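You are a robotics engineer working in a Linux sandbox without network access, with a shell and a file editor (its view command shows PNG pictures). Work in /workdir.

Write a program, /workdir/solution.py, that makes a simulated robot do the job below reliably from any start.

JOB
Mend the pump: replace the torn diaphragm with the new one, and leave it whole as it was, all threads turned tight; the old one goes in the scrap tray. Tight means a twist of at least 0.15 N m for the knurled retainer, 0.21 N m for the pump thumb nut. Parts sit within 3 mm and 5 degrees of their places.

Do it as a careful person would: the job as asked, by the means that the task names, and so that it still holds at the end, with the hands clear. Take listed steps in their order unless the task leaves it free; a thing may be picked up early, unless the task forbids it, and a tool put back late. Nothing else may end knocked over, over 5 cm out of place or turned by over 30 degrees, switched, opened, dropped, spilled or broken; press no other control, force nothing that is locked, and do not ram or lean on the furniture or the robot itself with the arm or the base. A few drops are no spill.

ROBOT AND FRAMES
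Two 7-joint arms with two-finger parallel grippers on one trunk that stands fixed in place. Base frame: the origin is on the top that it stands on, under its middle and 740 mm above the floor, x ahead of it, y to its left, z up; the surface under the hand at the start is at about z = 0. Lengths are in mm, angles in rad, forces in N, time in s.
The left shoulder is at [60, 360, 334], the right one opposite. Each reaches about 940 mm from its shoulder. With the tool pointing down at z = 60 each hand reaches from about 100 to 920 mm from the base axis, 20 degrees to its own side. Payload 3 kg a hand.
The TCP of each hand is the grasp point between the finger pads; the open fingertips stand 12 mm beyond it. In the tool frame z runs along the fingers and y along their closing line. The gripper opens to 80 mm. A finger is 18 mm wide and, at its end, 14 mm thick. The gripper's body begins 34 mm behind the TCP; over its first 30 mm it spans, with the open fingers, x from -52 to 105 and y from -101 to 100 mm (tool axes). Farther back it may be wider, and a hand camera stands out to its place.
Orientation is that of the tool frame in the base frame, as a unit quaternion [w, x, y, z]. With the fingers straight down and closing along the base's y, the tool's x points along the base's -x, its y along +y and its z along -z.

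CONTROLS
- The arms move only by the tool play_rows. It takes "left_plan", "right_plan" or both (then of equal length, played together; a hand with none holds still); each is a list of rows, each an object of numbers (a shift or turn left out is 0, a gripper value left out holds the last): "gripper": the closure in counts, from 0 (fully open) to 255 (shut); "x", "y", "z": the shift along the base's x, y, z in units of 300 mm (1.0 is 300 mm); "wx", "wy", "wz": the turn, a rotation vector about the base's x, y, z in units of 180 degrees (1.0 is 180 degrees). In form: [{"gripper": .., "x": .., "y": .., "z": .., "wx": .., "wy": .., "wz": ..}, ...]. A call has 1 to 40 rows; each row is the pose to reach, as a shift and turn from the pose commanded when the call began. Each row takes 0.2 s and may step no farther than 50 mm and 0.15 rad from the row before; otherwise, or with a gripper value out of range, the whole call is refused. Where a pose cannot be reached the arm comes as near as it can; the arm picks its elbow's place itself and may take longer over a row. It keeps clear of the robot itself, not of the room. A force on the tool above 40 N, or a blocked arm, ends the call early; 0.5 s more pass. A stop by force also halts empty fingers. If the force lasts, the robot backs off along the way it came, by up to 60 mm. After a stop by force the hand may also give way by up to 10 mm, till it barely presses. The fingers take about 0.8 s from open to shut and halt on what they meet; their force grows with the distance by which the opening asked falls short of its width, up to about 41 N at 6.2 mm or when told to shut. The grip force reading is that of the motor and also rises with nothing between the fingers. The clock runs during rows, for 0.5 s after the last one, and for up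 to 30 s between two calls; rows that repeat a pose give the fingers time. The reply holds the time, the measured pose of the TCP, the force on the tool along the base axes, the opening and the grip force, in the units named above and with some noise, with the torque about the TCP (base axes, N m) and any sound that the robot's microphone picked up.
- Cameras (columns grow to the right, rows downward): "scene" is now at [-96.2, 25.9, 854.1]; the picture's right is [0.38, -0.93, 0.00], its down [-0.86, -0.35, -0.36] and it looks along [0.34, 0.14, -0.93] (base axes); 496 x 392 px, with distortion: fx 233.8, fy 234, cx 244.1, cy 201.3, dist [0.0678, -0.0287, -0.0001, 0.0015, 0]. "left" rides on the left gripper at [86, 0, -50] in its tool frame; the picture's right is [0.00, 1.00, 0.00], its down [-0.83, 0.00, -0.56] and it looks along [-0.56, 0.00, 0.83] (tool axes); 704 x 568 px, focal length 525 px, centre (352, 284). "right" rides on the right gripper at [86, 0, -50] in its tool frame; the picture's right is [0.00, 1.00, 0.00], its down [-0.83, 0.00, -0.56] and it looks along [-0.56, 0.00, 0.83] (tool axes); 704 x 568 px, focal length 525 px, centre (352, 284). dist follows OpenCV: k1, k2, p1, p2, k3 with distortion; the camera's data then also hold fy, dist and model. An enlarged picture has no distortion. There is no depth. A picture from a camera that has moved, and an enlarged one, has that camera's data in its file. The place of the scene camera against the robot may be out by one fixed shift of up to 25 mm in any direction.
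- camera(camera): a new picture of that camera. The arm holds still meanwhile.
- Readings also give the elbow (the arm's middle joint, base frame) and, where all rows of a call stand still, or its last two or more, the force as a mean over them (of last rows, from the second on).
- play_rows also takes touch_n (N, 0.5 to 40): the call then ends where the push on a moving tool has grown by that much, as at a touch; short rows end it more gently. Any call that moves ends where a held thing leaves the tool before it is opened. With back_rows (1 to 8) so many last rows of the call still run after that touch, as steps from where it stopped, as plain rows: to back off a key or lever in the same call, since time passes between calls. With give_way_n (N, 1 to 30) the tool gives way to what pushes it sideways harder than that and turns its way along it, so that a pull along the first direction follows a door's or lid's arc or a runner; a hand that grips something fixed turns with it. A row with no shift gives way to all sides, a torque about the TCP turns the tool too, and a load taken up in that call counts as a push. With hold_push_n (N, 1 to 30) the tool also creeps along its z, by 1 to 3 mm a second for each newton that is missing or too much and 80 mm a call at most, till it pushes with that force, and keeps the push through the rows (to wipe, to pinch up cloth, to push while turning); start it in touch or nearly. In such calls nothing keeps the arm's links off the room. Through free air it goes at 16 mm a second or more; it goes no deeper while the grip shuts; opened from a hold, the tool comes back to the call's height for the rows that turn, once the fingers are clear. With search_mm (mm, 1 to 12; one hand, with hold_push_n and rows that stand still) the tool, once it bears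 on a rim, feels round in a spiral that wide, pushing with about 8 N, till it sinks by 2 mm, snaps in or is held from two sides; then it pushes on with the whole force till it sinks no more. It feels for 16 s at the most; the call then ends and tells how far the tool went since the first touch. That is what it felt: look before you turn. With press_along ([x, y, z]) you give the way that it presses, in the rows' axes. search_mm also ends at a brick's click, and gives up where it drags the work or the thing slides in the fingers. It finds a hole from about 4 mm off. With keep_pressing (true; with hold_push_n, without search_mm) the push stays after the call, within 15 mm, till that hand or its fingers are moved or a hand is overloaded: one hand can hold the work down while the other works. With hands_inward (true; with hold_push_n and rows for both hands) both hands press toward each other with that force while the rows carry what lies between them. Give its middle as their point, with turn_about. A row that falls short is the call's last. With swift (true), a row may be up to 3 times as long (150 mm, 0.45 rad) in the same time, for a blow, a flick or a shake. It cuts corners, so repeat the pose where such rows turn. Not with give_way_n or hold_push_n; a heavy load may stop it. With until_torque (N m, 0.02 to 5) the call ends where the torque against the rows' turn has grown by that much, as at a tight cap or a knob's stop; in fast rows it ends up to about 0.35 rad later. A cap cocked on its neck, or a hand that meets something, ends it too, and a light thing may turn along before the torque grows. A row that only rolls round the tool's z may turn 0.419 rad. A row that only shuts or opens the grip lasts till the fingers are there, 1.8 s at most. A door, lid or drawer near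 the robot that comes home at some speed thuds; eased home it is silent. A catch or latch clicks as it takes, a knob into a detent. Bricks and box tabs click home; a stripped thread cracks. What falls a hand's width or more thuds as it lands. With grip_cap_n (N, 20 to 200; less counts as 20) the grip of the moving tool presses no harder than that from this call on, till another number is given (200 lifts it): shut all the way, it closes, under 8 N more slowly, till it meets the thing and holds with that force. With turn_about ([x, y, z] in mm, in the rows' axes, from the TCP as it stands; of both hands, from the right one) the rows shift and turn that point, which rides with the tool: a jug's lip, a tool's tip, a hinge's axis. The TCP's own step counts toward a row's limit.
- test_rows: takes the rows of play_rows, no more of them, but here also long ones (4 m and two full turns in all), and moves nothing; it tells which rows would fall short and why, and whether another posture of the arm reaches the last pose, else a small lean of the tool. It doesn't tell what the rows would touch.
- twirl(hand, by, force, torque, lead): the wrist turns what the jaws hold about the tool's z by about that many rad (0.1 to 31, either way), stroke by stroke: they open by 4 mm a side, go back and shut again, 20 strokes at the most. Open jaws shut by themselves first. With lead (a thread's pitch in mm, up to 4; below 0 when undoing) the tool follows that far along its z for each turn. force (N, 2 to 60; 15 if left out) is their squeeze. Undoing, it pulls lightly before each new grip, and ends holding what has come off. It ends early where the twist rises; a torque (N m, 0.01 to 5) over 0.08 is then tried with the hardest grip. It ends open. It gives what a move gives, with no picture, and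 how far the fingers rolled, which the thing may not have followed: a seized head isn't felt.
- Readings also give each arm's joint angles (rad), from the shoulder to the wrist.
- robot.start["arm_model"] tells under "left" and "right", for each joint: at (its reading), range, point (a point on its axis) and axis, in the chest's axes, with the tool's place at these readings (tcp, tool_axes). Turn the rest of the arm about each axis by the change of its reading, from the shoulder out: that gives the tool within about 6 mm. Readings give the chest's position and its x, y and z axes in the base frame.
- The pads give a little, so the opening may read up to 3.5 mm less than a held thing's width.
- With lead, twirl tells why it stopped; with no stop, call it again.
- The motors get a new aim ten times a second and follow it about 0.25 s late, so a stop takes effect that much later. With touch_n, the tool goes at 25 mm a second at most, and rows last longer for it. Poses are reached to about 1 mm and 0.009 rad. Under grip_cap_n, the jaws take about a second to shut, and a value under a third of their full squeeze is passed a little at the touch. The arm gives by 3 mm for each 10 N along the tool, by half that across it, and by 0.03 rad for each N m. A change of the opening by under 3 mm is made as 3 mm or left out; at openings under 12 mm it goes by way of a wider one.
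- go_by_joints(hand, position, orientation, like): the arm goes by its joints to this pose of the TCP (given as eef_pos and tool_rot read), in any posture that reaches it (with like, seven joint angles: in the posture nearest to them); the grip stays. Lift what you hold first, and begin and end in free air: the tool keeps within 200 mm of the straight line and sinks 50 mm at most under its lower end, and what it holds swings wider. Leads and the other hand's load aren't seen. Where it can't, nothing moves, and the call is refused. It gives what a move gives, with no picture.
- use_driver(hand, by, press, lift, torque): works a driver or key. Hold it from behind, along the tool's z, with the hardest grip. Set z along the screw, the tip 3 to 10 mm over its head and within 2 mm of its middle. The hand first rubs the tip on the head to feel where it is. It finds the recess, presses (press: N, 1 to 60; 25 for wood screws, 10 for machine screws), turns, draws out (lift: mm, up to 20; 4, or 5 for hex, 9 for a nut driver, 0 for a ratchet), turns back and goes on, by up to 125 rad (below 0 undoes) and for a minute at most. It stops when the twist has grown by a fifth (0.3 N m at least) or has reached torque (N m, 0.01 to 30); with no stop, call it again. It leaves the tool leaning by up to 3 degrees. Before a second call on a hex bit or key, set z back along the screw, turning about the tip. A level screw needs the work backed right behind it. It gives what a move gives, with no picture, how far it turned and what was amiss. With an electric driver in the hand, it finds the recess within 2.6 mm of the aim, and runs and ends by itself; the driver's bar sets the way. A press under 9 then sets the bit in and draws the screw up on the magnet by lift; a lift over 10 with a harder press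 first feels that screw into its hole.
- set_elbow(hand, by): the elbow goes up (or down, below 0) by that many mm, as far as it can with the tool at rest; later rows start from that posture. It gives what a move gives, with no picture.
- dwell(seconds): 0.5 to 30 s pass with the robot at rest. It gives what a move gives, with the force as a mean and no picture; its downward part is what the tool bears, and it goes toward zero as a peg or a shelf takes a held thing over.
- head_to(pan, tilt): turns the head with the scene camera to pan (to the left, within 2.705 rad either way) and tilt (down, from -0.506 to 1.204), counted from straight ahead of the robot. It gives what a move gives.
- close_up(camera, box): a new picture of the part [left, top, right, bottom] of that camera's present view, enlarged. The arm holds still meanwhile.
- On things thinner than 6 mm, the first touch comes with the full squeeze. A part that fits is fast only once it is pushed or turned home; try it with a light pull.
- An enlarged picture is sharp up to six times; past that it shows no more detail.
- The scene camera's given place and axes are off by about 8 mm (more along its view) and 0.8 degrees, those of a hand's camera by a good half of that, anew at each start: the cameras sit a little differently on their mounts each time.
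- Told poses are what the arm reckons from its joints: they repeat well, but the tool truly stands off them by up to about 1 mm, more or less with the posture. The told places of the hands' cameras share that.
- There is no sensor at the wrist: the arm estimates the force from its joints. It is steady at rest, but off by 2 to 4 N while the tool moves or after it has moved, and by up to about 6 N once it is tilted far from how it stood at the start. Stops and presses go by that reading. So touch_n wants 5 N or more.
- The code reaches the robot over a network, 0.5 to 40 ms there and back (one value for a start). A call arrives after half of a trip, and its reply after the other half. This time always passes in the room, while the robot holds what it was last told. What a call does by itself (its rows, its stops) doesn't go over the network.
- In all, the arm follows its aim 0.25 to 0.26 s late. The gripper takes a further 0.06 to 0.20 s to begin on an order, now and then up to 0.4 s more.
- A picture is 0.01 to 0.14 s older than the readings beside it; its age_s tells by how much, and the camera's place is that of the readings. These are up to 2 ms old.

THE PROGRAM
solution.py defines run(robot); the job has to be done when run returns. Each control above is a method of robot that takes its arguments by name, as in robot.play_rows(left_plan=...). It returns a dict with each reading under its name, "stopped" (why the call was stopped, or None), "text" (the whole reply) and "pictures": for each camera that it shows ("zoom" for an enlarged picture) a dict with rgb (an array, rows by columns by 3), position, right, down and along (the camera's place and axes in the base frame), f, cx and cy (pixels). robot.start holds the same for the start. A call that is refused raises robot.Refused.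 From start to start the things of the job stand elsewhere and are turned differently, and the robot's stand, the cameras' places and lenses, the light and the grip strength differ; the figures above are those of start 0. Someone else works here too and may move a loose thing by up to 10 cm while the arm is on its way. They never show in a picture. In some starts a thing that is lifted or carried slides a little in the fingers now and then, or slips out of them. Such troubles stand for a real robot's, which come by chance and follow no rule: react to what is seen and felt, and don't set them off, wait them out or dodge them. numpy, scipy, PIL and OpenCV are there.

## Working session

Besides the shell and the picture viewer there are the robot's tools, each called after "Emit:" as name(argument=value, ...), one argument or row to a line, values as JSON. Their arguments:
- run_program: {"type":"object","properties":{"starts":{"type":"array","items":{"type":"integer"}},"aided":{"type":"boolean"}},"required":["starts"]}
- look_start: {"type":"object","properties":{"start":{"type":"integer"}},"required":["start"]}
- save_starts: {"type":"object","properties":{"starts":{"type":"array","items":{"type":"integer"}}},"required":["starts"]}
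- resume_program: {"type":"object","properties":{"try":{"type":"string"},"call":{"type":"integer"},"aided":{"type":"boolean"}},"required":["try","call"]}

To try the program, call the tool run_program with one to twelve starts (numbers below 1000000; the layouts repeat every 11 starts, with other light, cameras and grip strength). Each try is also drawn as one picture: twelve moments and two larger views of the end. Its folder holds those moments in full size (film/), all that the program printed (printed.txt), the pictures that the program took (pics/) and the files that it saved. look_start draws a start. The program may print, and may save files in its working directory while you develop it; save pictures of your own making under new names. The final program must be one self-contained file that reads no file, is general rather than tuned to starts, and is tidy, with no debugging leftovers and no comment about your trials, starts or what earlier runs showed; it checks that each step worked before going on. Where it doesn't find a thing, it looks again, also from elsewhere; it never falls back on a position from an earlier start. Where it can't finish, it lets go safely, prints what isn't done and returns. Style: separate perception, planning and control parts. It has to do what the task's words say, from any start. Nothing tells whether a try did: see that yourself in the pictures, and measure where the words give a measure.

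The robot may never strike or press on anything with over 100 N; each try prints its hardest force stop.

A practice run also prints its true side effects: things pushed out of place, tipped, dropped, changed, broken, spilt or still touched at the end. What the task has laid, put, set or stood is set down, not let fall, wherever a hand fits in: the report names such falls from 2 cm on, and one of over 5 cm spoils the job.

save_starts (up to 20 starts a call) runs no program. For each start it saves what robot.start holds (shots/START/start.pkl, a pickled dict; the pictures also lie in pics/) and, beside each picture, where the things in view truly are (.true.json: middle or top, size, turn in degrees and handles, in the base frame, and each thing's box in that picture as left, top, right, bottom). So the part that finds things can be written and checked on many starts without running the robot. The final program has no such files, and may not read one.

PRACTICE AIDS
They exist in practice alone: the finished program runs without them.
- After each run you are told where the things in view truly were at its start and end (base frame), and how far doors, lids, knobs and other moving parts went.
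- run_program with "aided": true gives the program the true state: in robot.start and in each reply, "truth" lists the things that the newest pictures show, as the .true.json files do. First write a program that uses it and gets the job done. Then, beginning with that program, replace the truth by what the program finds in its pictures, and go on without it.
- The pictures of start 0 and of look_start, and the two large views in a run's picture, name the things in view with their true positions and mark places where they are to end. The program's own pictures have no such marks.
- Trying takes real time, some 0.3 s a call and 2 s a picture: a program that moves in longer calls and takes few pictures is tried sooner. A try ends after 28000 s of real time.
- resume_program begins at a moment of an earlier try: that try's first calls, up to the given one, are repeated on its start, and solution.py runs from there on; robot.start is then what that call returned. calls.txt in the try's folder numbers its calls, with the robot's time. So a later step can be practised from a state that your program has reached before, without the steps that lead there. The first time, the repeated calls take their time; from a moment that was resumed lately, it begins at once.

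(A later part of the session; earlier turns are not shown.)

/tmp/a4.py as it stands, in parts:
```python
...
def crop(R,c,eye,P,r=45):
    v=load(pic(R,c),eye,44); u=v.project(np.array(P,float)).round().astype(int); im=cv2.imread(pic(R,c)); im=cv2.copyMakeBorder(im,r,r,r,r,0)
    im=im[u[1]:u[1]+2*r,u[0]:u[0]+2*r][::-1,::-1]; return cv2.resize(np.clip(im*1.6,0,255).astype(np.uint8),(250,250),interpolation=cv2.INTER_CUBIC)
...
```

Emit:
run_program(
  starts=[146,147,148,149,150,151,152,153,154,155,156,157],
)

```text
start 146: the program ran to its end; ended at 1316 s after 622 calls; force stops 0; side effects: none; picture: runs/040_start146/film.png
truly, at the start (base frame, mm): pump body middle [226.0, 144.0, 71.0], turned -47.0 degrees; new diaphragm middle [234.0, 503.0, 22.0], turned -76.0 degrees; chamber plate middle [195.0, 177.0, 90.0], turned -47.0 degrees; valve plate middle [195.0, 177.0, 102.0], turned -47.0 degrees; head gasket middle [195.0, 177.0, 109.0], turned -47.0 degrees; pump head middle [188.0, 170.0, 121.0], turned -47.0 degrees; pump thumb nut middle [165.0, 209.0, 139.0], turned -47.0 degrees; pump thumb nut middle [225.0, 145.0, 139.0], turned -47.0 degrees; pump scrap top [129.0, -132.0, 4.0], turned -97.0 degrees; pump leaflet middle [505.0, 194.0, 133.0], turned -94.0 degrees
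truly, at the end (base frame, mm): pump body middle [227.0, 146.0, 71.0], turned -47.0 degrees; new diaphragm middle [196.0, 179.0, 80.0], turned -82.0 degrees; chamber plate middle [197.0, 179.0, 90.0], turned -48.0 degrees; valve plate middle [197.0, 179.0, 102.0], turned -47.0 degrees; head gasket middle [197.0, 179.0, 109.0], turned -47.0 degrees; pump head middle [189.0, 173.0, 121.0], turned -48.0 degrees; pump thumb nut middle [166.0, 212.0, 139.0], turned -84.0 degrees; pump thumb nut middle [226.0, 147.0, 139.0], turned 18.0 degrees; torn diaphragm middle [129.0, -122.0, 6.0], turned -168.0 degrees; pump scrap top [129.0, -132.0, 4.0], turned -97.0 degrees; teal t-shirt middle [353.0, -387.0, 36.0], its own corners (two of the hem, then the upper outer ends) [[357.0, -466.0, 5.0], [349.0, -394.0, 5.0], [451.0, -338.0, 5.0], [276.0, -442.0, 5.0]], the middle of its top edge [376.0, -303.0, 9.0], 20% lying open; soft goods tote middle [362.0, -390.0, 45.0], turned -90.0 degrees; blue hose plug middle [426.0, 692.0, 15.0], turned -179.0 degrees; green hose plug middle [460.0, 692.0, 15.0], turned -179.0 degrees; spares board middle [190.0, 534.0, 14.0], turned -76.0 degrees; sensor hose board middle [362.0, 766.0, 4.0], turned -90.0 degrees
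The pump is mended.

start 147: the program ran to its end; ended at 1353 s after 628 calls; force stops 0; side effects: none; picture: runs/040_start147/film.png
truly, at the start (base frame, mm): pump body middle [112.0, 191.0, 71.0], turned -150.0 degrees; chamber plate middle [151.0, 214.0, 90.0], turned -150.0 degrees; head gasket middle [151.0, 214.0, 109.0], turned -150.0 degrees; pump head middle [146.0, 223.0, 121.0], turned -150.0 degrees; pump thumb nut middle [189.0, 236.0, 139.0], turned -150.0 degrees; pump thumb nut middle [113.0, 192.0, 139.0], turned -150.0 degrees; pump scrap top [184.0, -112.0, 4.0], turned -73.0 degrees; pump leaflet middle [488.0, 170.0, 133.0], turned -90.0 degrees; green hose plug middle [460.0, 692.0, 15.0], turned -179.0 degrees; blue hose plug middle [426.0, 692.0, 15.0], turned -179.0 degrees; green hose plug middle [498.0, 692.0, 15.0], turned 0.0 degrees; green hose middle [479.0, 784.0, 11.0]; sensor hose board middle [362.0, 766.0, 4.0], turned -90.0 degrees; blue hose middle [407.0, 784.0, 11.0]
truly, at the end (base frame, mm): pump body middle [109.0, 191.0, 71.0], turned -150.0 degrees; new diaphragm middle [149.0, 214.0, 80.0], turned 80.0 degrees; chamber plate middle [148.0, 214.0, 90.0], turned -151.0 degrees; valve plate middle [148.0, 214.0, 102.0], turned -151.0 degrees; head gasket middle [148.0, 213.0, 109.0], turned -151.0 degrees; pump head middle [143.0, 222.0, 121.0], turned -151.0 degrees; pump thumb nut middle [186.0, 235.0, 139.0], turned 179.0 degrees; pump thumb nut middle [110.0, 192.0, 139.0], turned -81.0 degrees; torn diaphragm middle [189.0, -102.0, 6.0], turned -151.0 degrees; pump scrap top [184.0, -112.0, 4.0], turned -73.0 degrees; teal t-shirt middle [353.0, -387.0, 36.0], its own corners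 (two of the hem, then the upper outer ends) [[357.0, -466.0, 5.0], [349.0, -394.0, 5.0], [451.0, -338.0, 5.0], [276.0, -442.0, 5.0]], the middle of its top edge [376.0, -303.0, 9.0], 20% lying open; soft goods tote middle [362.0, -390.0, 45.0], turned -90.0 degrees; sensor hose board middle [362.0, 766.0, 4.0], turned -90.0 degrees; spares board middle [149.0, 541.0, 14.0], turned -94.0 degrees
The pump is mended.

start 148: the program ran to its end; ended at 1339 s after 636 calls; force stops 0; side effects: none; picture: runs/040_start148/film.png
truly, at the start (base frame, mm): pump body middle [161.0, 175.0, 71.0], turned -106.0 degrees; new diaphragm middle [232.0, 508.0, 22.0], turned -86.0 degrees; chamber plate middle [174.0, 218.0, 90.0], turned -106.0 degrees; head gasket middle [174.0, 218.0, 109.0], turned -106.0 degrees; pump head middle [164.0, 221.0, 121.0], turned -106.0 degrees; pump thumb nut middle [186.0, 260.0, 139.0], turned -106.0 degrees; pump thumb nut middle [161.0, 176.0, 139.0], turned -106.0 degrees; pump scrap top [144.0, -67.0, 4.0], turned -100.0 degrees; pump leaflet middle [443.0, 268.0, 133.0], turned -84.0 degrees; blue hose plug middle [388.0, 742.0, 15.0], turned -177.0 degrees; blue hose plug middle [426.0, 742.0, 15.0], turned -179.0 degrees; red hose plug middle [354.0, 742.0, 15.0], turned -180.0 degrees; green hose plug middle [460.0, 742.0, 15.0], turned -179.0 degrees; red hose plug middle [316.0, 742.0, 15.0], turned 0.0 degrees; green hose plug middle [498.0, 742.0, 15.0], turned 0.0 degrees; spares board middle [194.0, 546.0, 14.0], turned -86.0 degrees
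truly, at the end (base frame, mm): pump body middle [160.0, 175.0, 71.0], turned -106.0 degrees; new diaphragm middle [172.0, 218.0, 80.0], turned -152.0 degrees; chamber plate middle [172.0, 218.0, 90.0], turned -107.0 degrees; head gasket middle [172.0, 219.0, 109.0], turned -107.0 degrees; pump head middle [162.0, 221.0, 121.0], turned -107.0 degrees; pump thumb nut middle [185.0, 261.0, 139.0], turned -140.0 degrees; pump thumb nut middle [160.0, 176.0, 139.0], turned -33.0 degrees; torn diaphragm middle [125.0, -64.0, 6.0], turned -87.0 degrees; pump scrap top [125.0, -73.0, 4.0], turned -93.0 degrees; teal t-shirt middle [353.0, -337.0, 36.0], its own corners (two of the hem, then the upper outer ends) [[357.0, -417.0, 5.0], [349.0, -344.0, 5.0], [451.0, -288.0, 5.0], [276.0, -392.0, 5.0]], the middle of its top edge [376.0, -253.0, 9.0], 20% lying open; soft goods tote middle [362.0, -340.0, 45.0], turned -90.0 degrees; red hose plug middle [316.0, 742.0, 15.0], turned 0.0 degrees; red hose plug middle [354.0, 742.0, 15.0], turned -180.0 degrees; yellow hose plug middle [282.0, 742.0, 15.0], turned -178.0 degrees; blue hose plug middle [388.0, 742.0, 15.0], turned -177.0 degrees; yellow hose plug middle [244.0, 742.0, 15.0], turned -179.0 degrees
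The pump is mended.

start 149: the program ran to its end; ended at 1312 s after 619 calls; force stops 0; side effects: none; picture: runs/040_start149/film.png
truly, at the start (base frame, mm): pump body middle [206.0, 155.0, 71.0], turned -52.0 degrees; new diaphragm middle [210.0, 470.0, 22.0], turned -110.0 degrees; chamber plate middle [178.0, 190.0, 90.0], turned -52.0 degrees; valve plate middle [178.0, 190.0, 102.0], turned -52.0 degrees; head gasket middle [178.0, 190.0, 109.0], turned -52.0 degrees; pump head middle [170.0, 184.0, 121.0], turned -52.0 degrees; pump thumb nut middle [151.0, 224.0, 139.0], turned -52.0 degrees; pump thumb nut middle [205.0, 155.0, 139.0], turned -52.0 degrees; pump scrap top [140.0, -116.0, 4.0], turned -93.0 degrees; pump leaflet middle [485.0, 188.0, 133.0], turned -86.0 degrees; blue hose plug middle [388.0, 692.0, 15.0], turned -177.0 degrees; red hose plug middle [354.0, 692.0, 15.0], turned -180.0 degrees; blue hose plug middle [426.0, 692.0, 15.0], turned -179.0 degrees; red hose plug middle [316.0, 692.0, 15.0], turned 0.0 degrees; green hose plug middle [460.0, 692.0, 15.0], turned -179.0 degrees; green hose plug middle [498.0, 692.0, 15.0], turned 0.0 degrees
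truly, at the end (base frame, mm): pump body middle [204.0, 154.0, 71.0], turned -52.0 degrees; new diaphragm middle [175.0, 189.0, 80.0], turned 62.0 degrees; chamber plate middle [176.0, 189.0, 90.0], turned -52.0 degrees; valve plate middle [176.0, 189.0, 102.0], turned -52.0 degrees; head gasket middle [177.0, 189.0, 109.0], turned -52.0 degrees; pump head middle [169.0, 182.0, 121.0], turned -52.0 degrees; knurled retainer middle [176.0, 189.0, 88.0], turned 17.0 degrees; pump thumb nut middle [149.0, 224.0, 139.0], turned -121.0 degrees; pump thumb nut middle [203.0, 155.0, 140.0], turned 33.0 degrees; torn diaphragm middle [140.0, -103.0, 6.0], turned 170.0 degrees; pump scrap top [140.0, -114.0, 4.0], turned -93.0 degrees; teal t-shirt middle [353.0, -387.0, 36.0], its own corners (two of the hem, then the upper outer ends) [[357.0, -466.0, 5.0], [349.0, -394.0, 5.0], [451.0, -338.0, 5.0], [276.0, -442.0, 5.0]], the middle of its top edge [376.0, -303.0, 9.0], 20% lying open; soft goods tote middle [362.0, -390.0, 45.0], turned -90.0 degrees; red hose plug middle [316.0, 692.0, 15.0], turned 0.0 degrees; red hose plug middle [354.0, 692.0, 15.0], turned -180.0 degrees; blue hose plug middle [388.0, 692.0, 15.0], turned -177.0 degrees
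The pump is mended.

start 150: the program ran to its end; ended at 1286 s after 614 calls; force stops 0; side effects: none; picture: runs/040_start150/film.png
truly, at the start (base frame, mm): pump body middle [147.0, 150.0, 71.0], turned -99.0 degrees; new diaphragm middle [195.0, 464.0, 22.0], turned -103.0 degrees; chamber plate middle [154.0, 195.0, 90.0], turned -99.0 degrees; valve plate middle [154.0, 195.0, 102.0], turned -99.0 degrees; head gasket middle [154.0, 195.0, 109.0], turned -99.0 degrees; pump head middle [144.0, 196.0, 121.0], turned -99.0 degrees; pump thumb nut middle [160.0, 238.0, 139.0], turned -99.0 degrees; pump thumb nut middle [147.0, 151.0, 139.0], turned -99.0 degrees; pump leaflet middle [505.0, 159.0, 133.0], turned -84.0 degrees; green hose plug middle [460.0, 692.0, 15.0], turned -179.0 degrees; green hose plug middle [498.0, 692.0, 15.0], turned 0.0 degrees; blue hose plug middle [426.0, 692.0, 15.0], turned -179.0 degrees; blue hose plug middle [388.0, 692.0, 15.0], turned -177.0 degrees; red hose plug middle [354.0, 692.0, 15.0], turned -180.0 degrees; red hose plug middle [316.0, 692.0, 15.0], turned 0.0 degrees
truly, at the end (base frame, mm): pump body middle [146.0, 151.0, 71.0], turned -99.0 degrees; new diaphragm middle [154.0, 195.0, 80.0], turned 39.0 degrees; chamber plate middle [153.0, 196.0, 90.0], turned -100.0 degrees; valve plate middle [154.0, 195.0, 102.0], turned -100.0 degrees; head gasket middle [153.0, 195.0, 109.0], turned -100.0 degrees; pump head middle [144.0, 196.0, 121.0], turned -100.0 degrees; pump thumb nut middle [160.0, 238.0, 139.0], turned -153.0 degrees; pump thumb nut middle [147.0, 152.0, 139.0], turned -20.0 degrees; torn diaphragm middle [159.0, -97.0, 6.0], turned -145.0 degrees; teal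 t-shirt middle [353.0, -387.0, 36.0], its own corners (two of the hem, then the upper outer ends) [[357.0, -466.0, 5.0], [349.0, -394.0, 5.0], [451.0, -338.0, 5.0], [276.0, -442.0, 5.0]], the middle of its top edge [376.0, -303.0, 9.0], 20% lying open; soft goods tote middle [362.0, -390.0, 45.0], turned -90.0 degrees; red hose plug middle [316.0, 692.0, 15.0], turned 0.0 degrees; sensor hose board middle [362.0, 766.0, 4.0], turned -90.0 degrees; spares board middle [169.0, 511.0, 14.0], turned -103.0 degrees
The pump is mended.

start 151: the program ran to its end; ended at 1289 s after 622 calls; force stops 0; side effects: none; picture: runs/040_start151/film.png
truly, at the start (base frame, mm): pump body middle [235.0, 79.0, 71.0], turned -83.0 degrees; new diaphragm middle [208.0, 511.0, 22.0], turned -66.0 degrees; chamber plate middle [229.0, 124.0, 90.0], turned -83.0 degrees; valve plate middle [229.0, 124.0, 102.0], turned -83.0 degrees; head gasket middle [229.0, 124.0, 109.0], turned -83.0 degrees; pump head middle [219.0, 122.0, 121.0], turned -83.0 degrees; pump thumb nut middle [224.0, 167.0, 139.0], turned -83.0 degrees; pump thumb nut middle [235.0, 80.0, 139.0], turned -83.0 degrees; pump leaflet middle [498.0, 214.0, 133.0], turned -78.0 degrees
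truly, at the end (base frame, mm): pump body middle [234.0, 77.0, 71.0], turned -83.0 degrees; new diaphragm middle [229.0, 121.0, 80.0], turned -92.0 degrees; chamber plate middle [228.0, 122.0, 90.0], turned -83.0 degrees; valve plate middle [228.0, 122.0, 102.0], turned -83.0 degrees; pump head middle [219.0, 121.0, 121.0], turned -83.0 degrees; pump thumb nut middle [223.0, 165.0, 139.0], turned -101.0 degrees; pump thumb nut middle [234.0, 78.0, 139.0], turned -11.0 degrees; torn diaphragm middle [129.0, -132.0, 6.0], turned -162.0 degrees; teal t-shirt middle [353.0, -387.0, 36.0], its own corners (two of the hem, then the upper outer ends) [[357.0, -466.0, 5.0], [349.0, -394.0, 5.0], [451.0, -338.0, 5.0], [276.0, -442.0, 5.0]], the middle of its top edge [376.0, -303.0, 9.0], 20% lying open; soft goods tote middle [362.0, -390.0, 45.0], turned -90.0 degrees; red hose plug middle [316.0, 692.0, 15.0], turned 0.0 degrees; red hose plug middle [354.0, 692.0, 15.0], turned -180.0 degrees; yellow hose plug middle [282.0, 692.0, 15.0], turned -178.0 degrees; blue hose plug middle [388.0, 692.0, 15.0], turned -177.0 degrees; blue hose plug middle [426.0, 692.0, 15.0], turned -179.0 degrees; green hose plug middle [460.0, 692.0, 15.0], turned -179.0 degrees
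The pump is mended.

start 152: the program ran to its end; ended at 1366 s after 665 calls; force stops 0; side effects: none; picture: runs/040_start152/film.png
truly, at the start (base frame, mm): pump body middle [187.0, 120.0, 71.0], turned -120.0 degrees; new diaphragm middle [221.0, 490.0, 22.0], turned -97.0 degrees; chamber plate middle [210.0, 159.0, 90.0], turned -120.0 degrees; valve plate middle [210.0, 159.0, 102.0], turned -120.0 degrees; head gasket middle [210.0, 159.0, 109.0], turned -120.0 degrees; pump head middle [201.0, 164.0, 121.0], turned -120.0 degrees; pump thumb nut middle [232.0, 197.0, 139.0], turned -120.0 degrees; pump thumb nut middle [188.0, 120.0, 139.0], turned -120.0 degrees; pump scrap top [151.0, -109.0, 4.0], turned -106.0 degrees; pump leaflet middle [498.0, 192.0, 133.0], turned -87.0 degrees; blue hose plug middle [388.0, 692.0, 15.0], turned -177.0 degrees; blue hose plug middle [426.0, 692.0, 15.0], turned -179.0 degrees; red hose plug middle [354.0, 692.0, 15.0], turned -180.0 degrees; green hose plug middle [460.0, 692.0, 15.0], turned -179.0 degrees; green hose plug middle [498.0, 692.0, 15.0], turned 0.0 degrees; spares board middle [191.0, 534.0, 14.0], turned -97.0 degrees
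truly, at the end (base frame, mm): pump body middle [186.0, 117.0, 71.0], turned -119.0 degrees; new diaphragm middle [208.0, 157.0, 80.0], turned 50.0 degrees; chamber plate middle [208.0, 157.0, 90.0], turned -119.0 degrees; valve plate middle [208.0, 156.0, 102.0], turned -119.0 degrees; head gasket middle [208.0, 156.0, 109.0], turned -119.0 degrees; pump head middle [199.0, 161.0, 121.0], turned -119.0 degrees; pump thumb nut middle [230.0, 195.0, 139.0], turned -170.0 degrees; pump thumb nut middle [187.0, 118.0, 139.0], turned -61.0 degrees; torn diaphragm middle [154.0, -101.0, 6.0], turned -168.0 degrees; pump scrap top [151.0, -109.0, 4.0], turned -106.0 degrees; teal t-shirt middle [353.0, -387.0, 36.0], its own corners (two of the hem, then the upper outer ends) [[357.0, -466.0, 5.0], [349.0, -394.0, 5.0], [451.0, -338.0, 5.0], [276.0, -442.0, 5.0]], the middle of its top edge [376.0, -303.0, 9.0], 20% lying open; soft goods tote middle [362.0, -390.0, 45.0], turned -90.0 degrees; blue hose plug middle [426.0, 692.0, 15.0], turned -179.0 degrees; green hose plug middle [460.0, 692.0, 15.0], turned -179.0 degrees; spares board middle [191.0, 534.0, 14.0], turned -97.0 degrees; sensor hose board middle [362.0, 766.0, 4.0], turned -90.0 degrees
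Trouble: the fingers shut to 20 mm, not 28 mm.
The pump is mended.

start 153: the program ran to its end; ended at 1647 s after 810 calls; force stops 0; side effects: none; picture: runs/040_start153/film.png
truly, at the start (base frame, mm): pump body middle [207.0, 282.0, 71.0], turned -95.0 degrees; new diaphragm middle [159.0, 479.0, 22.0], turned -108.0 degrees; chamber plate middle [211.0, 327.0, 90.0], turned -95.0 degrees; valve plate middle [211.0, 327.0, 102.0], turned -95.0 degrees; head gasket middle [211.0, 327.0, 109.0], turned -95.0 degrees; pump head middle [201.0, 328.0, 121.0], turned -95.0 degrees; pump thumb nut middle [215.0, 371.0, 139.0], turned -95.0 degrees; pump thumb nut middle [207.0, 283.0, 139.0], turned -95.0 degrees; pump scrap top [153.0, -134.0, 4.0], turned -98.0 degrees; yellow hose plug middle [244.0, 692.0, 15.0], turned -179.0 degrees; yellow hose middle [262.0, 783.0, 11.0]; yellow hose plug middle [282.0, 692.0, 15.0], turned -178.0 degrees; red hose plug middle [316.0, 692.0, 15.0], turned 0.0 degrees; red hose middle [335.0, 784.0, 11.0]; pump leaflet middle [457.0, 220.0, 133.0], turned -93.0 degrees; red hose plug middle [354.0, 692.0, 15.0], turned -180.0 degrees
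truly, at the end (base frame, mm): pump body middle [207.0, 282.0, 71.0], turned -95.0 degrees; new diaphragm middle [211.0, 327.0, 80.0], turned 141.0 degrees; chamber plate middle [211.0, 327.0, 90.0], turned -96.0 degrees; valve plate middle [211.0, 327.0, 102.0], turned -96.0 degrees; head gasket middle [211.0, 327.0, 109.0], turned -96.0 degrees; pump head middle [201.0, 328.0, 121.0], turned -95.0 degrees; pump thumb nut middle [215.0, 370.0, 139.0], turned -90.0 degrees; pump thumb nut middle [207.0, 283.0, 139.0], turned -29.0 degrees; torn diaphragm middle [156.0, -128.0, 6.0], turned -148.0 degrees; pump scrap top [153.0, -134.0, 4.0], turned -98.0 degrees; teal t-shirt middle [353.0, -391.0, 36.0], its own corners (two of the hem, then the upper outer ends) [[357.0, -470.0, 5.0], [349.0, -398.0, 5.0], [451.0, -342.0, 5.0], [276.0, -446.0, 5.0]], the middle of its top edge [376.0, -307.0, 9.0], 20% lying open; soft goods tote middle [362.0, -395.0, 45.0], turned -90.0 degrees; red hose plug middle [354.0, 692.0, 15.0], turned -180.0 degrees; blue hose plug middle [388.0, 692.0, 15.0], turned -177.0 degrees; blue hose plug middle [426.0, 692.0, 15.0], turned -179.0 degrees; green hose plug middle [460.0, 692.0, 15.0], turned -179.0 degrees
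Trouble: the fingers shut to 18 mm, not 26 mm.
Trouble: the fingers met something on their way down.
Trouble: the fingers met something on their way down.
Trouble: the fingers met something on their way down.
Trouble: the retainer is held askew.
The pump is mended.

start 154: the program ran to its end; ended at 1383 s after 654 calls; force stops 0; side effects: none; picture: runs/040_start154/film.png
truly, at the start (base frame, mm): pump body middle [163.0, 174.0, 71.0], turned -131.0 degrees; new diaphragm middle [223.0, 505.0, 22.0], turned -86.0 degrees; chamber plate middle [192.0, 208.0, 90.0], turned -131.0 degrees; valve plate middle [192.0, 208.0, 102.0], turned -131.0 degrees; head gasket middle [192.0, 208.0, 109.0], turned -131.0 degrees; pump head middle [185.0, 214.0, 121.0], turned -131.0 degrees; pump thumb nut middle [221.0, 241.0, 139.0], turned -131.0 degrees; pump thumb nut middle [163.0, 175.0, 139.0], turned -131.0 degrees; pump scrap top [162.0, -61.0, 4.0], turned -120.0 degrees; pump leaflet middle [443.0, 209.0, 133.0], turned -76.0 degrees; green hose plug middle [460.0, 742.0, 15.0], turned -179.0 degrees; blue hose plug middle [426.0, 742.0, 15.0], turned -179.0 degrees; green hose plug middle [498.0, 742.0, 15.0], turned 0.0 degrees; blue hose plug middle [388.0, 742.0, 15.0], turned -177.0 degrees; spares board middle [185.0, 543.0, 14.0], turned -86.0 degrees; green hose middle [479.0, 834.0, 11.0]
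truly, at the end (base frame, mm): pump body middle [160.0, 170.0, 71.0], turned -132.0 degrees; new diaphragm middle [191.0, 203.0, 80.0], turned 24.0 degrees; chamber plate middle [190.0, 203.0, 90.0], turned -132.0 degrees; valve plate middle [190.0, 203.0, 102.0], turned -132.0 degrees; head gasket middle [190.0, 203.0, 109.0], turned -132.0 degrees; pump head middle [183.0, 209.0, 121.0], turned -132.0 degrees; pump thumb nut middle [219.0, 236.0, 139.0], turned 175.0 degrees; pump thumb nut middle [161.0, 170.0, 139.0], turned -66.0 degrees; torn diaphragm middle [166.0, -49.0, 6.0], turned 171.0 degrees; pump scrap top [162.0, -61.0, 4.0], turned -120.0 degrees; teal t-shirt middle [353.0, -337.0, 36.0], its own corners (two of the hem, then the upper outer ends) [[357.0, -416.0, 5.0], [349.0, -344.0, 5.0], [451.0, -288.0, 5.0], [276.0, -392.0, 5.0]], the middle of its top edge [376.0, -253.0, 9.0], 20% lying open; soft goods tote middle [362.0, -340.0, 45.0], turned -90.0 degrees; blue hose plug middle [388.0, 742.0, 15.0], turned -177.0 degrees; spares board middle [185.0, 543.0, 14.0], turned -86.0 degrees; sensor hose board middle [362.0, 816.0, 4.0], turned -90.0 degrees
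Trouble: the chamber plate slipped out of the fingers.
The pump is mended.

start 155: the program ran to its end; ended at 1307 s after 618 calls; force stops 0; side effects: none; picture: runs/040_start155/film.png
truly, at the start (base frame, mm): pump body middle [144.0, 142.0, 71.0], turned -76.0 degrees; chamber plate middle [133.0, 185.0, 90.0], turned -76.0 degrees; head gasket middle [133.0, 185.0, 109.0], turned -76.0 degrees; pump head middle [124.0, 183.0, 121.0], turned -76.0 degrees; pump thumb nut middle [123.0, 228.0, 139.0], turned -76.0 degrees; pump thumb nut middle [144.0, 143.0, 139.0], turned -76.0 degrees; pump scrap top [182.0, -117.0, 4.0], turned -102.0 degrees; pump leaflet middle [479.0, 218.0, 133.0], turned -80.0 degrees
truly, at the end (base frame, mm): pump body middle [144.0, 142.0, 71.0], turned -77.0 degrees; new diaphragm middle [134.0, 185.0, 80.0], turned 80.0 degrees; chamber plate middle [134.0, 185.0, 90.0], turned -77.0 degrees; valve plate middle [134.0, 185.0, 102.0], turned -77.0 degrees; head gasket middle [134.0, 186.0, 109.0], turned -77.0 degrees; pump head middle [124.0, 183.0, 121.0], turned -77.0 degrees; knurled retainer middle [134.0, 185.0, 88.0], turned -18.0 degrees; pump thumb nut middle [124.0, 228.0, 139.0], turned -108.0 degrees; pump thumb nut middle [144.0, 143.0, 139.0], turned -10.0 degrees; torn diaphragm middle [187.0, -107.0, 6.0], turned -152.0 degrees; pump scrap top [182.0, -117.0, 4.0], turned -102.0 degrees; teal t-shirt middle [353.0, -387.0, 36.0], its own corners (two of the hem, then the upper outer ends) [[357.0, -467.0, 5.0], [349.0, -394.0, 5.0], [451.0, -338.0, 5.0], [276.0, -442.0, 5.0]], the middle of its top edge [376.0, -303.0, 9.0], 20% lying open; soft goods tote middle [362.0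, -390.0, 45.0], turned -90.0 degrees; red hose plug middle [316.0, 692.0, 15.0], turned 0.0 degrees; red hose plug middle [354.0, 692.0, 15.0], turned -180.0 degrees; yellow hose plug middle [282.0, 692.0, 15.0], turned -178.0 degrees
The pump is mended.

start 156: the program ran to its end; ended at 1676 s after 747 calls; force stops 1, the hardest at 40 N; side effects: none; picture: runs/040_start156/film.png
truly, at the start (base frame, mm): pump body middle [176.0, 100.0, 71.0], turned -60.0 degrees; new diaphragm middle [217.0, 489.0, 22.0], turned -105.0 degrees; chamber plate middle [154.0, 139.0, 90.0], turned -60.0 degrees; head gasket middle [154.0, 139.0, 109.0], turned -60.0 degrees; pump head middle [145.0, 134.0, 121.0], turned -60.0 degrees; pump thumb nut middle [132.0, 177.0, 139.0], turned -60.0 degrees; pump thumb nut middle [175.0, 101.0, 139.0], turned -60.0 degrees; pump scrap top [136.0, -129.0, 4.0], turned -119.0 degrees; pump leaflet middle [480.0, 223.0, 133.0], turned -79.0 degrees; spares board middle [193.0, 537.0, 14.0], turned -105.0 degrees
truly, at the end (base frame, mm): pump body middle [177.0, 100.0, 71.0], turned -60.0 degrees; new diaphragm middle [155.0, 139.0, 80.0], turned -169.0 degrees; chamber plate middle [156.0, 139.0, 90.0], turned -60.0 degrees; head gasket middle [155.0, 139.0, 109.0], turned -60.0 degrees; pump head middle [147.0, 134.0, 121.0], turned -60.0 degrees; pump thumb nut middle [134.0, 177.0, 139.0], turned -112.0 degrees; pump thumb nut middle [177.0, 101.0, 139.0], turned 5.0 degrees; torn diaphragm middle [138.0, -122.0, 6.0], turned -166.0 degrees; pump scrap top [136.0, -129.0, 4.0], turned -119.0 degrees; teal t-shirt middle [353.0, -387.0, 36.0], its own corners (two of the hem, then the upper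 outer ends) [[357.0, -466.0, 5.0], [349.0, -394.0, 5.0], [451.0, -338.0, 5.0], [276.0, -442.0, 5.0]], the middle of its top edge [376.0, -303.0, 9.0], 20% lying open; soft goods tote middle [362.0, -390.0, 45.0], turned -90.0 degrees; red hose plug middle [316.0, 692.0, 15.0], turned 0.0 degrees; red hose plug middle [354.0, 692.0, 15.0], turned -180.0 degrees; yellow hose plug middle [282.0, 692.0, 15.0], turned -178.0 degrees; blue hose plug middle [388.0, 692.0, 15.0], turned -177.0 degrees; blue hose plug middle [426.0, 692.0, 15.0], turned -179.0 degrees
Trouble: the right arm did not get there: stopped in row 3 (right hand): the force on the tool passed its limit at 40 N (the readings are from after the stop); the commanded pose is now the measured one.
The pump is mended.

start 157: the program ran to its end; ended at 1384 s after 646 calls; force stops 0; side effects: none; picture: runs/040_start157/film.png
truly, at the start (base frame, mm): pump body middle [226.0, 144.0, 71.0], turned -47.0 degrees; chamber plate middle [195.0, 177.0, 90.0], turned -47.0 degrees; valve plate middle [195.0, 177.0, 102.0], turned -47.0 degrees; head gasket middle [195.0, 177.0, 109.0], turned -47.0 degrees; pump head middle [188.0, 170.0, 121.0], turned -47.0 degrees; pump thumb nut middle [165.0, 209.0, 139.0], turned -47.0 degrees; pump thumb nut middle [225.0, 145.0, 139.0], turned -47.0 degrees; pump scrap top [129.0, -132.0, 4.0], turned -97.0 degrees; pump leaflet middle [505.0, 194.0, 133.0], turned -94.0 degrees
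truly, at the end (base frame, mm): pump body middle [226.0, 146.0, 71.0], turned -46.0 degrees; new diaphragm middle [194.0, 178.0, 80.0], turned 98.0 degrees; chamber plate middle [195.0, 178.0, 90.0], turned -47.0 degrees; valve plate middle [195.0, 179.0, 102.0], turned -47.0 degrees; head gasket middle [194.0, 178.0, 109.0], turned -47.0 degrees; pump head middle [187.0, 171.0, 121.0], turned -47.0 degrees; knurled retainer middle [195.0, 178.0, 88.0], turned -164.0 degrees; pump thumb nut middle [164.0, 210.0, 139.0], turned -83.0 degrees; pump thumb nut middle [225.0, 146.0, 139.0], turned 17.0 degrees; torn diaphragm middle [126.0, -121.0, 6.0], turned 173.0 degrees; pump scrap top [128.0, -130.0, 4.0], turned -97.0 degrees; teal t-shirt middle [353.0, -387.0, 36.0], its own corners (two of the hem, then the upper outer ends) [[357.0, -466.0, 5.0], [349.0, -394.0, 5.0], [451.0, -338.0, 5.0], [276.0, -442.0, 5.0]], the middle of its top edge [376.0, -303.0, 9.0], 20% lying open; soft goods tote middle [362.0, -390.0, 45.0], turned -90.0 degrees; green hose plug middle [460.0, 692.0, 15.0], turned -179.0 degrees; spares board middle [189.0, 535.0, 14.0], turned -76.0 degrees; sensor hose board middle [362.0, 766.0, 4.0], turned -90.0 degrees
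Trouble: the fingers shut to 18 mm, not 26 mm.
The pump is mended.
```

```bash
cd /workdir; cmp solution.py runs/040_start146/solution.py && echo same; head -5 runs/040_start157/calls.txt; for s in 146 148 152 153 154 156 157; do echo $s $(ls runs/040_start$s/pics/*.png | wc -l) $(ls runs/040_start$s/film); done; cat /tmp/g4.py /tmp/g5.py
```

```text
same
1 0.2 s test_rows
2 2.3 s play_rows
3 2.5 s test_rows
4 4.4 s play_rows
5 4.4 s camera
146 62 00_0s.png 01_51s.png 02_88s.png 03_153s.png 04_218s.png 05_308s.png 06_433s.png 07_597s.png 08_779s.png 09_964s.png 10_1128s.png 11_1316s.png
148 62 00_0s.png 01_53s.png 02_90s.png 03_158s.png 04_234s.png 05_328s.png 06_459s.png 07_629s.png 08_822s.png 09_1020s.png 10_1194s.png 11_1339s.png
152 69 00_0s.png 01_49s.png 02_91s.png 03_160s.png 04_229s.png 05_324s.png 06_455s.png 07_627s.png 08_817s.png 09_1010s.png 10_1183s.png 11_1366s.png
153 89 00_0s.png 01_60s.png 02_97s.png 03_170s.png 04_276s.png 05_383s.png 06_598s.png 07_782s.png 08_969s.png 09_1199s.png 10_1405s.png 11_1647s.png
154 66 00_0s.png 01_52s.png 02_101s.png 03_162s.png 04_230s.png 05_320s.png 06_495s.png 07_685s.png 08_854s.png 09_998s.png 10_1232s.png 11_1383s.png
156 65 00_0s.png 01_68s.png 02_102s.png 03_183s.png 04_266s.png 05_414s.png 06_575s.png 07_831s.png 08_977s.png 09_1206s.png 10_1415s.png 11_1676s.png
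157 71 00_0s.png 01_51s.png 02_99s.png 03_153s.png 04_219s.png 05_342s.png 06_473s.png 07_727s.png 08_853s.png 09_999s.png 10_1243s.png 11_1384s.png
exec(open('/workdir/dev/off.py').read())
R=sys.argv[1]
fs=pics(R); out=[]
for i,f in enumerate(fs):
    j=json.load(open(f[:-4]+'.json')); told=np.eye(4); told[:3,:3]=np.c_[j['right'],j['down'],j['along']]; told[:3,3]=j['position']
    h=told@inverse(CAM); out.append('%d:%s[%.0f %.0f %.0f t%.0f y%.0f]'%(i,os.path.basename(f).split('_')[0],*h[:3,3],np.degrees(tilt_of(h)),np.degrees(yaw_of(h))))
print(' '.join(out[int(sys.argv[2]):int(sys.argv[3])]))
exec(open('/workdir/dev/off.py').read())
R=sys.argv[1]; fs=pics(R)
ims=[]
for i in map(int,sys.argv[3:]):
    im=np.ascontiguousarray(cv2.imread(fs[i])[::-1,::-1]); cv2.putText(im,str(i),(10,40),0,1.4,(0,255,255),3); ims.append(im)
sheet(ims,3,sc=float(sys.argv[2]))
```

View /workdir/runs/040_start153/film.png

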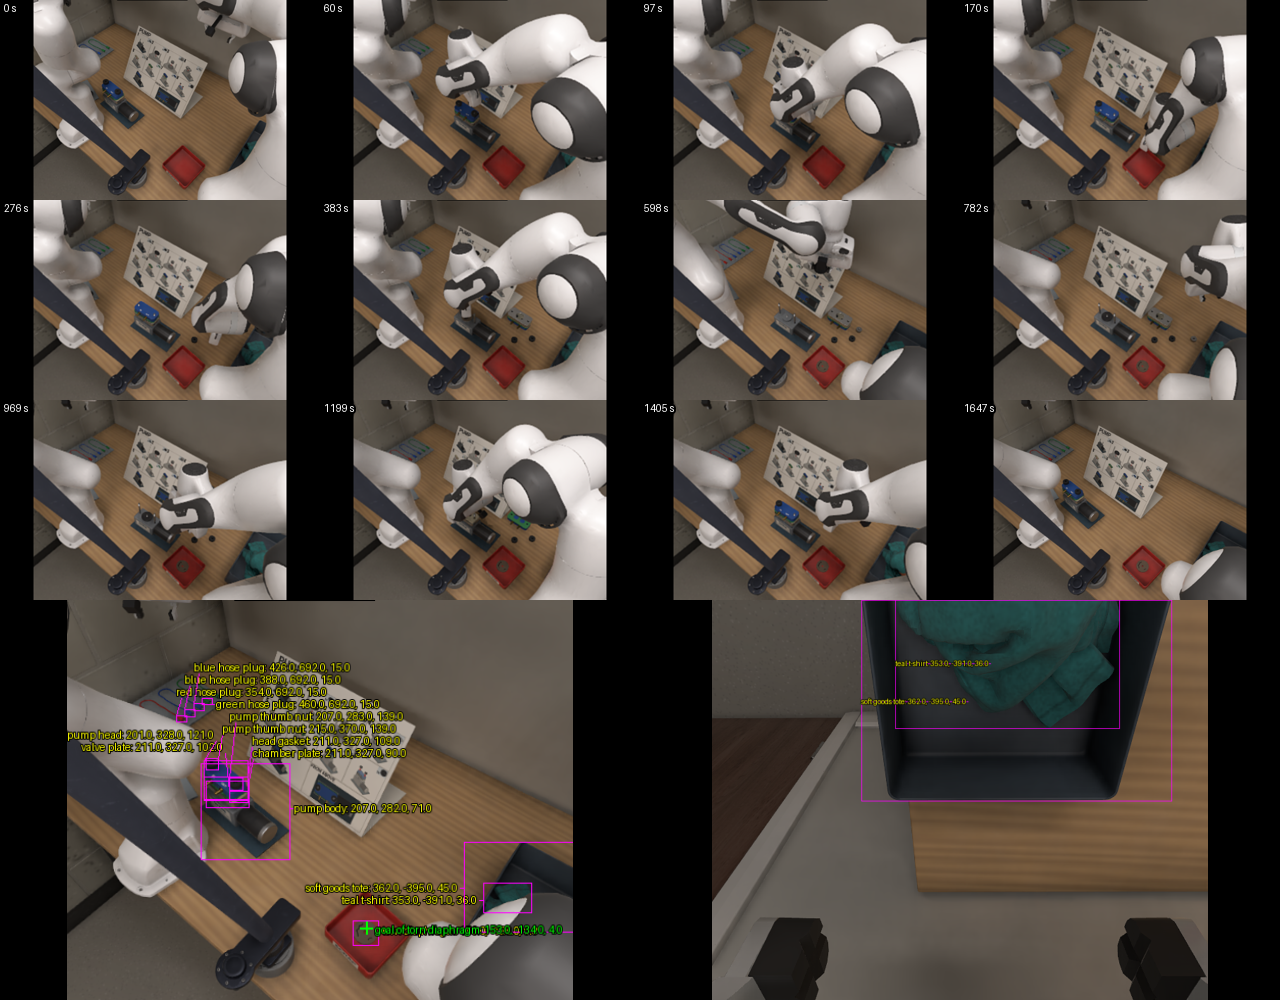

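```bash
cd /workdir; python3 - <<'E'
from PIL import Image, ImageDraw
import glob
o=Image.new('RGB',(4*400,3*330))
for k,s in enumerate(range(146,158)):
    f=sorted(glob.glob(f'runs/040_start{s}/film/11_*'))[0]
    im=Image.open(f).crop((140,70,540,400)); ImageDraw.Draw(im).text((4,4),str(s),fill=(255,255,0)); o.paste(im,(k%4*400,k//4*330))
o.save('/tmp/b.png')
E
for s in 152 153 157 156; do echo == $s; python3 /tmp/g4.py 040_start$s 0 100; done
```

```text
== 152
0:000[477 82 365 t0 y-180] 1:000[400 541 390 t0 y180] 2:008[469 -130 400 t0 y180] 3:013[342 -120 401 t34 y180] 4:019[292 170 401 t34 y180] 5:044[228 133 230 t0 y-28] 6:050[228 133 230 t0 y-96] 7:056[229 134 230 t0 y-165] 8:064[224 92 227 t0 y-10] 9:102[287 -100 95 t0 y-90] 10:109[233 179 227 t0 y-10] 11:143[350 -170 95 t0 y-90] 12:149[228 136 205 t0 y-96] 13:162[399 -120 95 t0 y-90] 14:169[228 135 192 t0 y-96] 15:182[398 -120 105 t0 y-90] 16:188[227 136 191 t0 y-96] 17:201[397 -119 118 t0 y-90] 18:207[227 136 179 t0 y-96] 19:220[397 -120 130 t0 y-90] 20:227[228 136 179 t0 y-53] 21:272[535 -170 95 t0 y-90] 22:277[228 136 165 t0 y-61] 23:284[182 -70 176 t14 y-133] 24:290[182 -70 177 t14 y-133] 25:301[330 610 330 t0 y45] 26:309[226 566 97 t1 y50] 27:311[271 524 75 t2 y61] 28:313[271 524 75 t1 y15] 29:315[239 499 52 t3 y38] 30:336[283 -99 101 t3 y180] 31:348[286 -99 104 t0 y-90] 32:363[228 135 165 t0 y-61] 33:368[535 -168 95 t0 y-90] 34:421[228 136 180 t0 y-53] 35:426[396 -120 131 t0 y-90] 36:433[226 136 173 t0 y-96] 37:439[228 136 100 t0 y-96] 38:443[226 135 180 t0 y-96] 39:448[396 -120 118 t0 y-90] 40:455[226 137 169 t0 y-95] 41:460[228 136 112 t0 y-95] 42:463[227 136 192 t0 y-95] 43:468[397 -120 105 t0 y-90] 44:476[227 136 161 t0 y-95] 45:482[228 135 113 t0 y-95] 46:485[227 135 192 t0 y-95] 47:490[399 -120 95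 t0 y-90] 48:497[227 135 171 t0 y-95] 49:504[228 135 126 t1 y-95] 50:507[227 136 205 t0 y-95] 51:512[351 -169 96 t0 y-90] 52:554[231 179 227 t0 y-9] 53:559[286 -99 95 t0 y-90] 54:571[223 92 227 t0 y-10] 55:577[193 -108 356 t34 y-180] 56:580[329 -99 355 t34 y-180] 57:584[369 -136 214 t6 y-61] 58:589[292 -57 213 t5 y150] 59:593[301 -126 213 t6 y-136] 60:638[222 93 226 t0 y-9] 61:642[232 179 227 t0 y-10] 62:663[232 179 225 t0 y-9] 63:668[223 92 226 t0 y-9] 64:680[222 92 226 t0 y-10] 65:685[291 171 401 t34 y180] 66:702[293 171 401 t34 y-180] 67:718[293 170 401 t34 y-180]
== 153
0:000[540 7 379 t0 y-180] 1:000[192 760 358 t0 y-180] 2:007[469 -130 401 t0 y-180] 3:010[343 -119 401 t34 y-180] 4:013[292 171 401 t34 y-180] 5:038[217 122 231 t0 y-21] 6:044[216 122 231 t0 y-89] 7:050[216 123 231 t0 y-158] 8:059[216 76 226 t0 y-3] 9:097[287 -99 96 t0 y-90] 10:104[214 164 226 t0 y-3] 11:138[343 -160 96 t0 y-73] 12:144[215 120 206 t0 y-89] 13:157[391 -60 94 t0 y-90] 14:164[215 120 192 t0 y-89] 15:177[391 -59 106 t0 y-91] 16:183[215 120 192 t0 y-89] 17:196[390 -59 119 t0 y-91] 18:202[215 120 180 t0 y-89] 19:215[390 -59 130 t0 y-91] 20:222[215 120 179 t0 y-46] 21:268[407 -160 96 t0 y-90] 22:274[215 120 165 t0 y-54] 23:281[174 -86 176 t14 y-112] 24:287[174 -86 176 t14 y-113] 25:297[331 611 330 t0 y45] 26:305[227 566 97 t2 y50] 27:307[193 533 75 t5 y75] 28:309[193 533 75 t5 y29] 29:311[168 502 52 t10 y52] 30:334[288 -114 100 t11 y-90] 31:351[287 -99 104 t0 y-90] 32:365[216 119 166 t0 y-54] 33:370[407 -159 95 t0 y-90] 34:382[216 120 179 t0 y-45] 35:386[194 -132 356 t34 y-180] 36:389[450 -159 356 t34 y-180] 37:392[373 -188 214 t6 y125] 38:396[427 -180 213 t6 y68] 39:403[402 -191 217 t34 y-86] 40:425[216 120 179 t0 y-47] 41:431[194 -131 355 t34 y-180] 42:434[448 -234 356 t34 y-180] 43:437[371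 -187 213 t6 y126] 44:441[427 -180 213 t5 y68] 45:447[402 -190 217 t34 y-86] 46:466[216 120 180 t0 y-47] 47:472[194 -132 356 t34 y180] 48:475[449 -233 356 t34 y180] 49:479[372 -187 213 t6 y126] 50:483[426 -180 213 t6 y68] 51:489[402 -191 217 t34 y-86] 52:506[216 120 180 t0 y-47] 53:510[195 -132 356 t34 y-180] 54:514[449 -234 356 t34 y-180] 55:518[372 -187 213 t6 y125] 56:524[426 -181 213 t6 y68] 57:529[402 -191 217 t34 y-85] 58:545[533 -153 81 t36 y135] 59:553[215 120 180 t0 y-47] 60:559[498 -118 96 t0 y135] 61:622[216 120 180 t0 y-46] 62:626[389 -59 131 t1 y-90] 63:633[215 119 174 t0 y-90] 64:639[216 120 100 t0 y-90] 65:642[216 120 179 t0 y-90] 66:646[390 -59 118 t0 y-90] 67:653[215 121 170 t0 y-90] 68:660[217 121 112 t0 y-90] 69:663[216 121 192 t0 y-90] 70:667[391 -59 105 t0 y-90] 71:674[215 120 161 t0 y-90] 72:683[216 121 113 t0 y-90] 73:686[216 120 193 t0 y-90] 74:690[391 -59 95 t0 y-90] 75:697[216 120 171 t0 y-90] 76:704[217 121 126 t0 y-90] 77:707[216 120 206 t0 y-90] 78:711[343 -158 95 t1 y-73] 79:751[216 164 227 t0 y-4] 80:755[287 -99 96 t0 y-90] 81:797[216 76 227 t0 y-4] 82:802[218 163 226 t0 y-6] 83:814[218 163 227 t0 y-6] 84:819[215 76 227 t0 y-6] 85:842[214 75 226 t0 y-6] 86:848[292 170 401 t34 y-180] 87:867[292 170 401 t34 y-180]
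== 157
0:000[482 45 411 t0 y-180] 1:000[366 530 434 t0 y-180] 2:005[469 -130 401 t0 y-180] 3:009[342 -119 401 t34 y180] 4:012[291 171 400 t34 y-180] 5:035[217 107 230 t0 y8] 6:039[217 107 231 t0 y-61] 7:042[217 106 230 t0 y-130] 8:049[236 69 226 t0 y26] 9:089[287 -99 96 t0 y-90] 10:096[192 145 227 t0 y26] 11:131[351 -159 96 t0 y-90] 12:138[214 107 205 t0 y-60] 13:151[399 -110 95 t0 y-90] 14:157[214 107 192 t0 y-60] 15:171[397 -110 106 t0 y-90] 16:176[213 107 192 t0 y-60] 17:189[396 -110 118 t0 y-91] 18:194[214 107 180 t0 y-60] 19:207[394 -111 130 t0 y-91] 20:213[213 107 179 t0 y-17] 21:258[511 -170 95 t0 y-73] 22:263[213 107 166 t0 y-25] 23:272[179 -93 173 t21 y-152] 24:277[179 -93 173 t21 y-152] 25:289[330 611 330 t0 y45] 26:296[226 567 96 t2 y50] 27:298[280 546 76 t0 y63] 28:300[279 546 76 t0 y17] 29:302[249 521 53 t0 y40] 30:324[287 -97 102 t0 y135] 31:341[285 -97 104 t0 y-90] 32:356[214 106 166 t0 y-25] 33:360[510 -169 96 t0 y-72] 34:371[214 107 180 t0 y-17] 35:375[168 -128 356 t34 y180] 36:379[463 -169 356 t34 y-180] 37:382[450 -167 214 t6 y124] 38:385[505 -162 213 t6 y67] 39:389[480 -171 217 t34 y-87] 40:395[513 -185 217 t34 y-135] 41:399[479 -158 213 t6 y93] 42:404[461 -177 217 t34 y-61] 43:472[214 107 179 t0 y-17] 44:477[394 -111 131 t0 y-91] 45:484[213 107 173 t0 y-60] 46:490[214 107 100 t0 y-60] 47:493[214 107 179 t1 y-60] 48:499[395 -111 117 t0 y-91] 49:506[213 107 170 t1 y-60] 50:512[215 107 111 t0 y-60] 51:515[213 107 192 t0 y-60] 52:519[396 -110 105 t0 y-90] 53:526[214 107 162 t0 y-59] 54:535[214 108 113 t0 y-59] 55:538[213 107 193 t0 y-59] 56:542[397 -110 94 t0 y-90] 57:549[213 107 171 t0 y-59] 58:555[215 106 125 t0 y-59] 59:558[213 107 205 t0 y-59] 60:562[350 -158 96 t0 y-90] 61:602[190 144 227 t0 y27] 62:607[286 -98 96 t0 y-90] 63:647[234 68 226 t0 y28]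 64:650[187 143 226 t1 y28] 65:662[187 144 226 t0 y27] 66:665[233 68 227 t0 y27] 67:678[233 68 227 t0 y28] 68:682[293 170 401 t34 y-180] 69:700[292 170 401 t34 y-180]
== 156
0:000[604 62 356 t0 y180] 1:000[387 403 388 t0 y180] 2:005[470 -132 400 t0 y180] 3:009[344 -121 402 t34 y180] 4:012[293 169 401 t34 y180] 5:038[261 14 230 t0 y17] 6:044[261 14 231 t0 y-51] 7:050[261 13 230 t0 y-120] 8:057[288 -19 226 t0 y34] 9:096[368 -172 95 t0 y-90] 10:103[232 49 227 t0 y35] 11:138[448 -112 95 t0 y-73] 12:144[261 15 206 t0 y-51] 13:157[480 -172 94 t0 y-107] 14:164[261 15 193 t0 y-52] 15:177[481 -171 105 t0 y-107] 16:183[261 15 192 t0 y-52] 17:196[482 -171 117 t0 y-108] 18:203[261 15 179 t0 y-51] 19:216[484 -171 130 t0 y-108] 20:223[261 15 179 t0 y-8] 21:270[480 -71 95 t0 y-90] 22:276[260 15 165 t0 y-16] 23:284[176 -79 174 t21 y-131] 24:289[177 -78 173 t20 y-131] 25:301[330 610 330 t0 y45] 26:308[226 565 96 t1 y50] 27:310[256 525 75 t2 y63] 28:312[256 525 75 t2 y17] 29:314[225 499 53 t4 y40] 30:336[372 -175 102 t4 y-45] 31:351[369 -174 105 t0 y-45] 32:366[260 14 166 t0 y-16] 33:371[482 -72 96 t0 y-90] 34:434[260 15 180 t0 y-8] 35:438[259 14 180 t0 y-8] 36:538[259 14 180 t0 y-8] 37:544[485 -170 130 t0 y-108] 38:551[255 12 173 t0 y-50] 39:558[256 14 99 t0 y-50] 40:561[256 13 179 t0 y-50] 41:566[484 -170 117 t0 y-108] 42:573[256 13 170 t0 y-50] 43:582[257 13 111 t0 y-50] 44:585[256 13 191 t0 y-50] 45:590[483 -170 106 t0 y-108] 46:598[256 12 162 t0 y-50] 47:605[256 12 113 t0 y-50] 48:608[256 12 193 t0 y-50] 49:613[482 -171 95 t0 y-107] 50:620[256 12 170 t0 y-49] 51:626[256 13 125 t0 y-49] 52:629[256 12 206 t0 y-49] 53:635[450 -113 95 t0 y-72] 54:677[227 45 226 t0 y36] 55:684[369 -172 96 t0 y-90] 56:724[283 -23 227 t0 y36] 57:727[226 44 227 t0 y36] 58:741[227 45 227 t0 y36] 59:744[281 -23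 227 t0 y36] 60:763[280 -23 227 t0 y36] 61:767[294 169 401 t34 y-180] 62:785[294 168 401 t34 y180] 63:804[294 169 402 t34 y-180]
```

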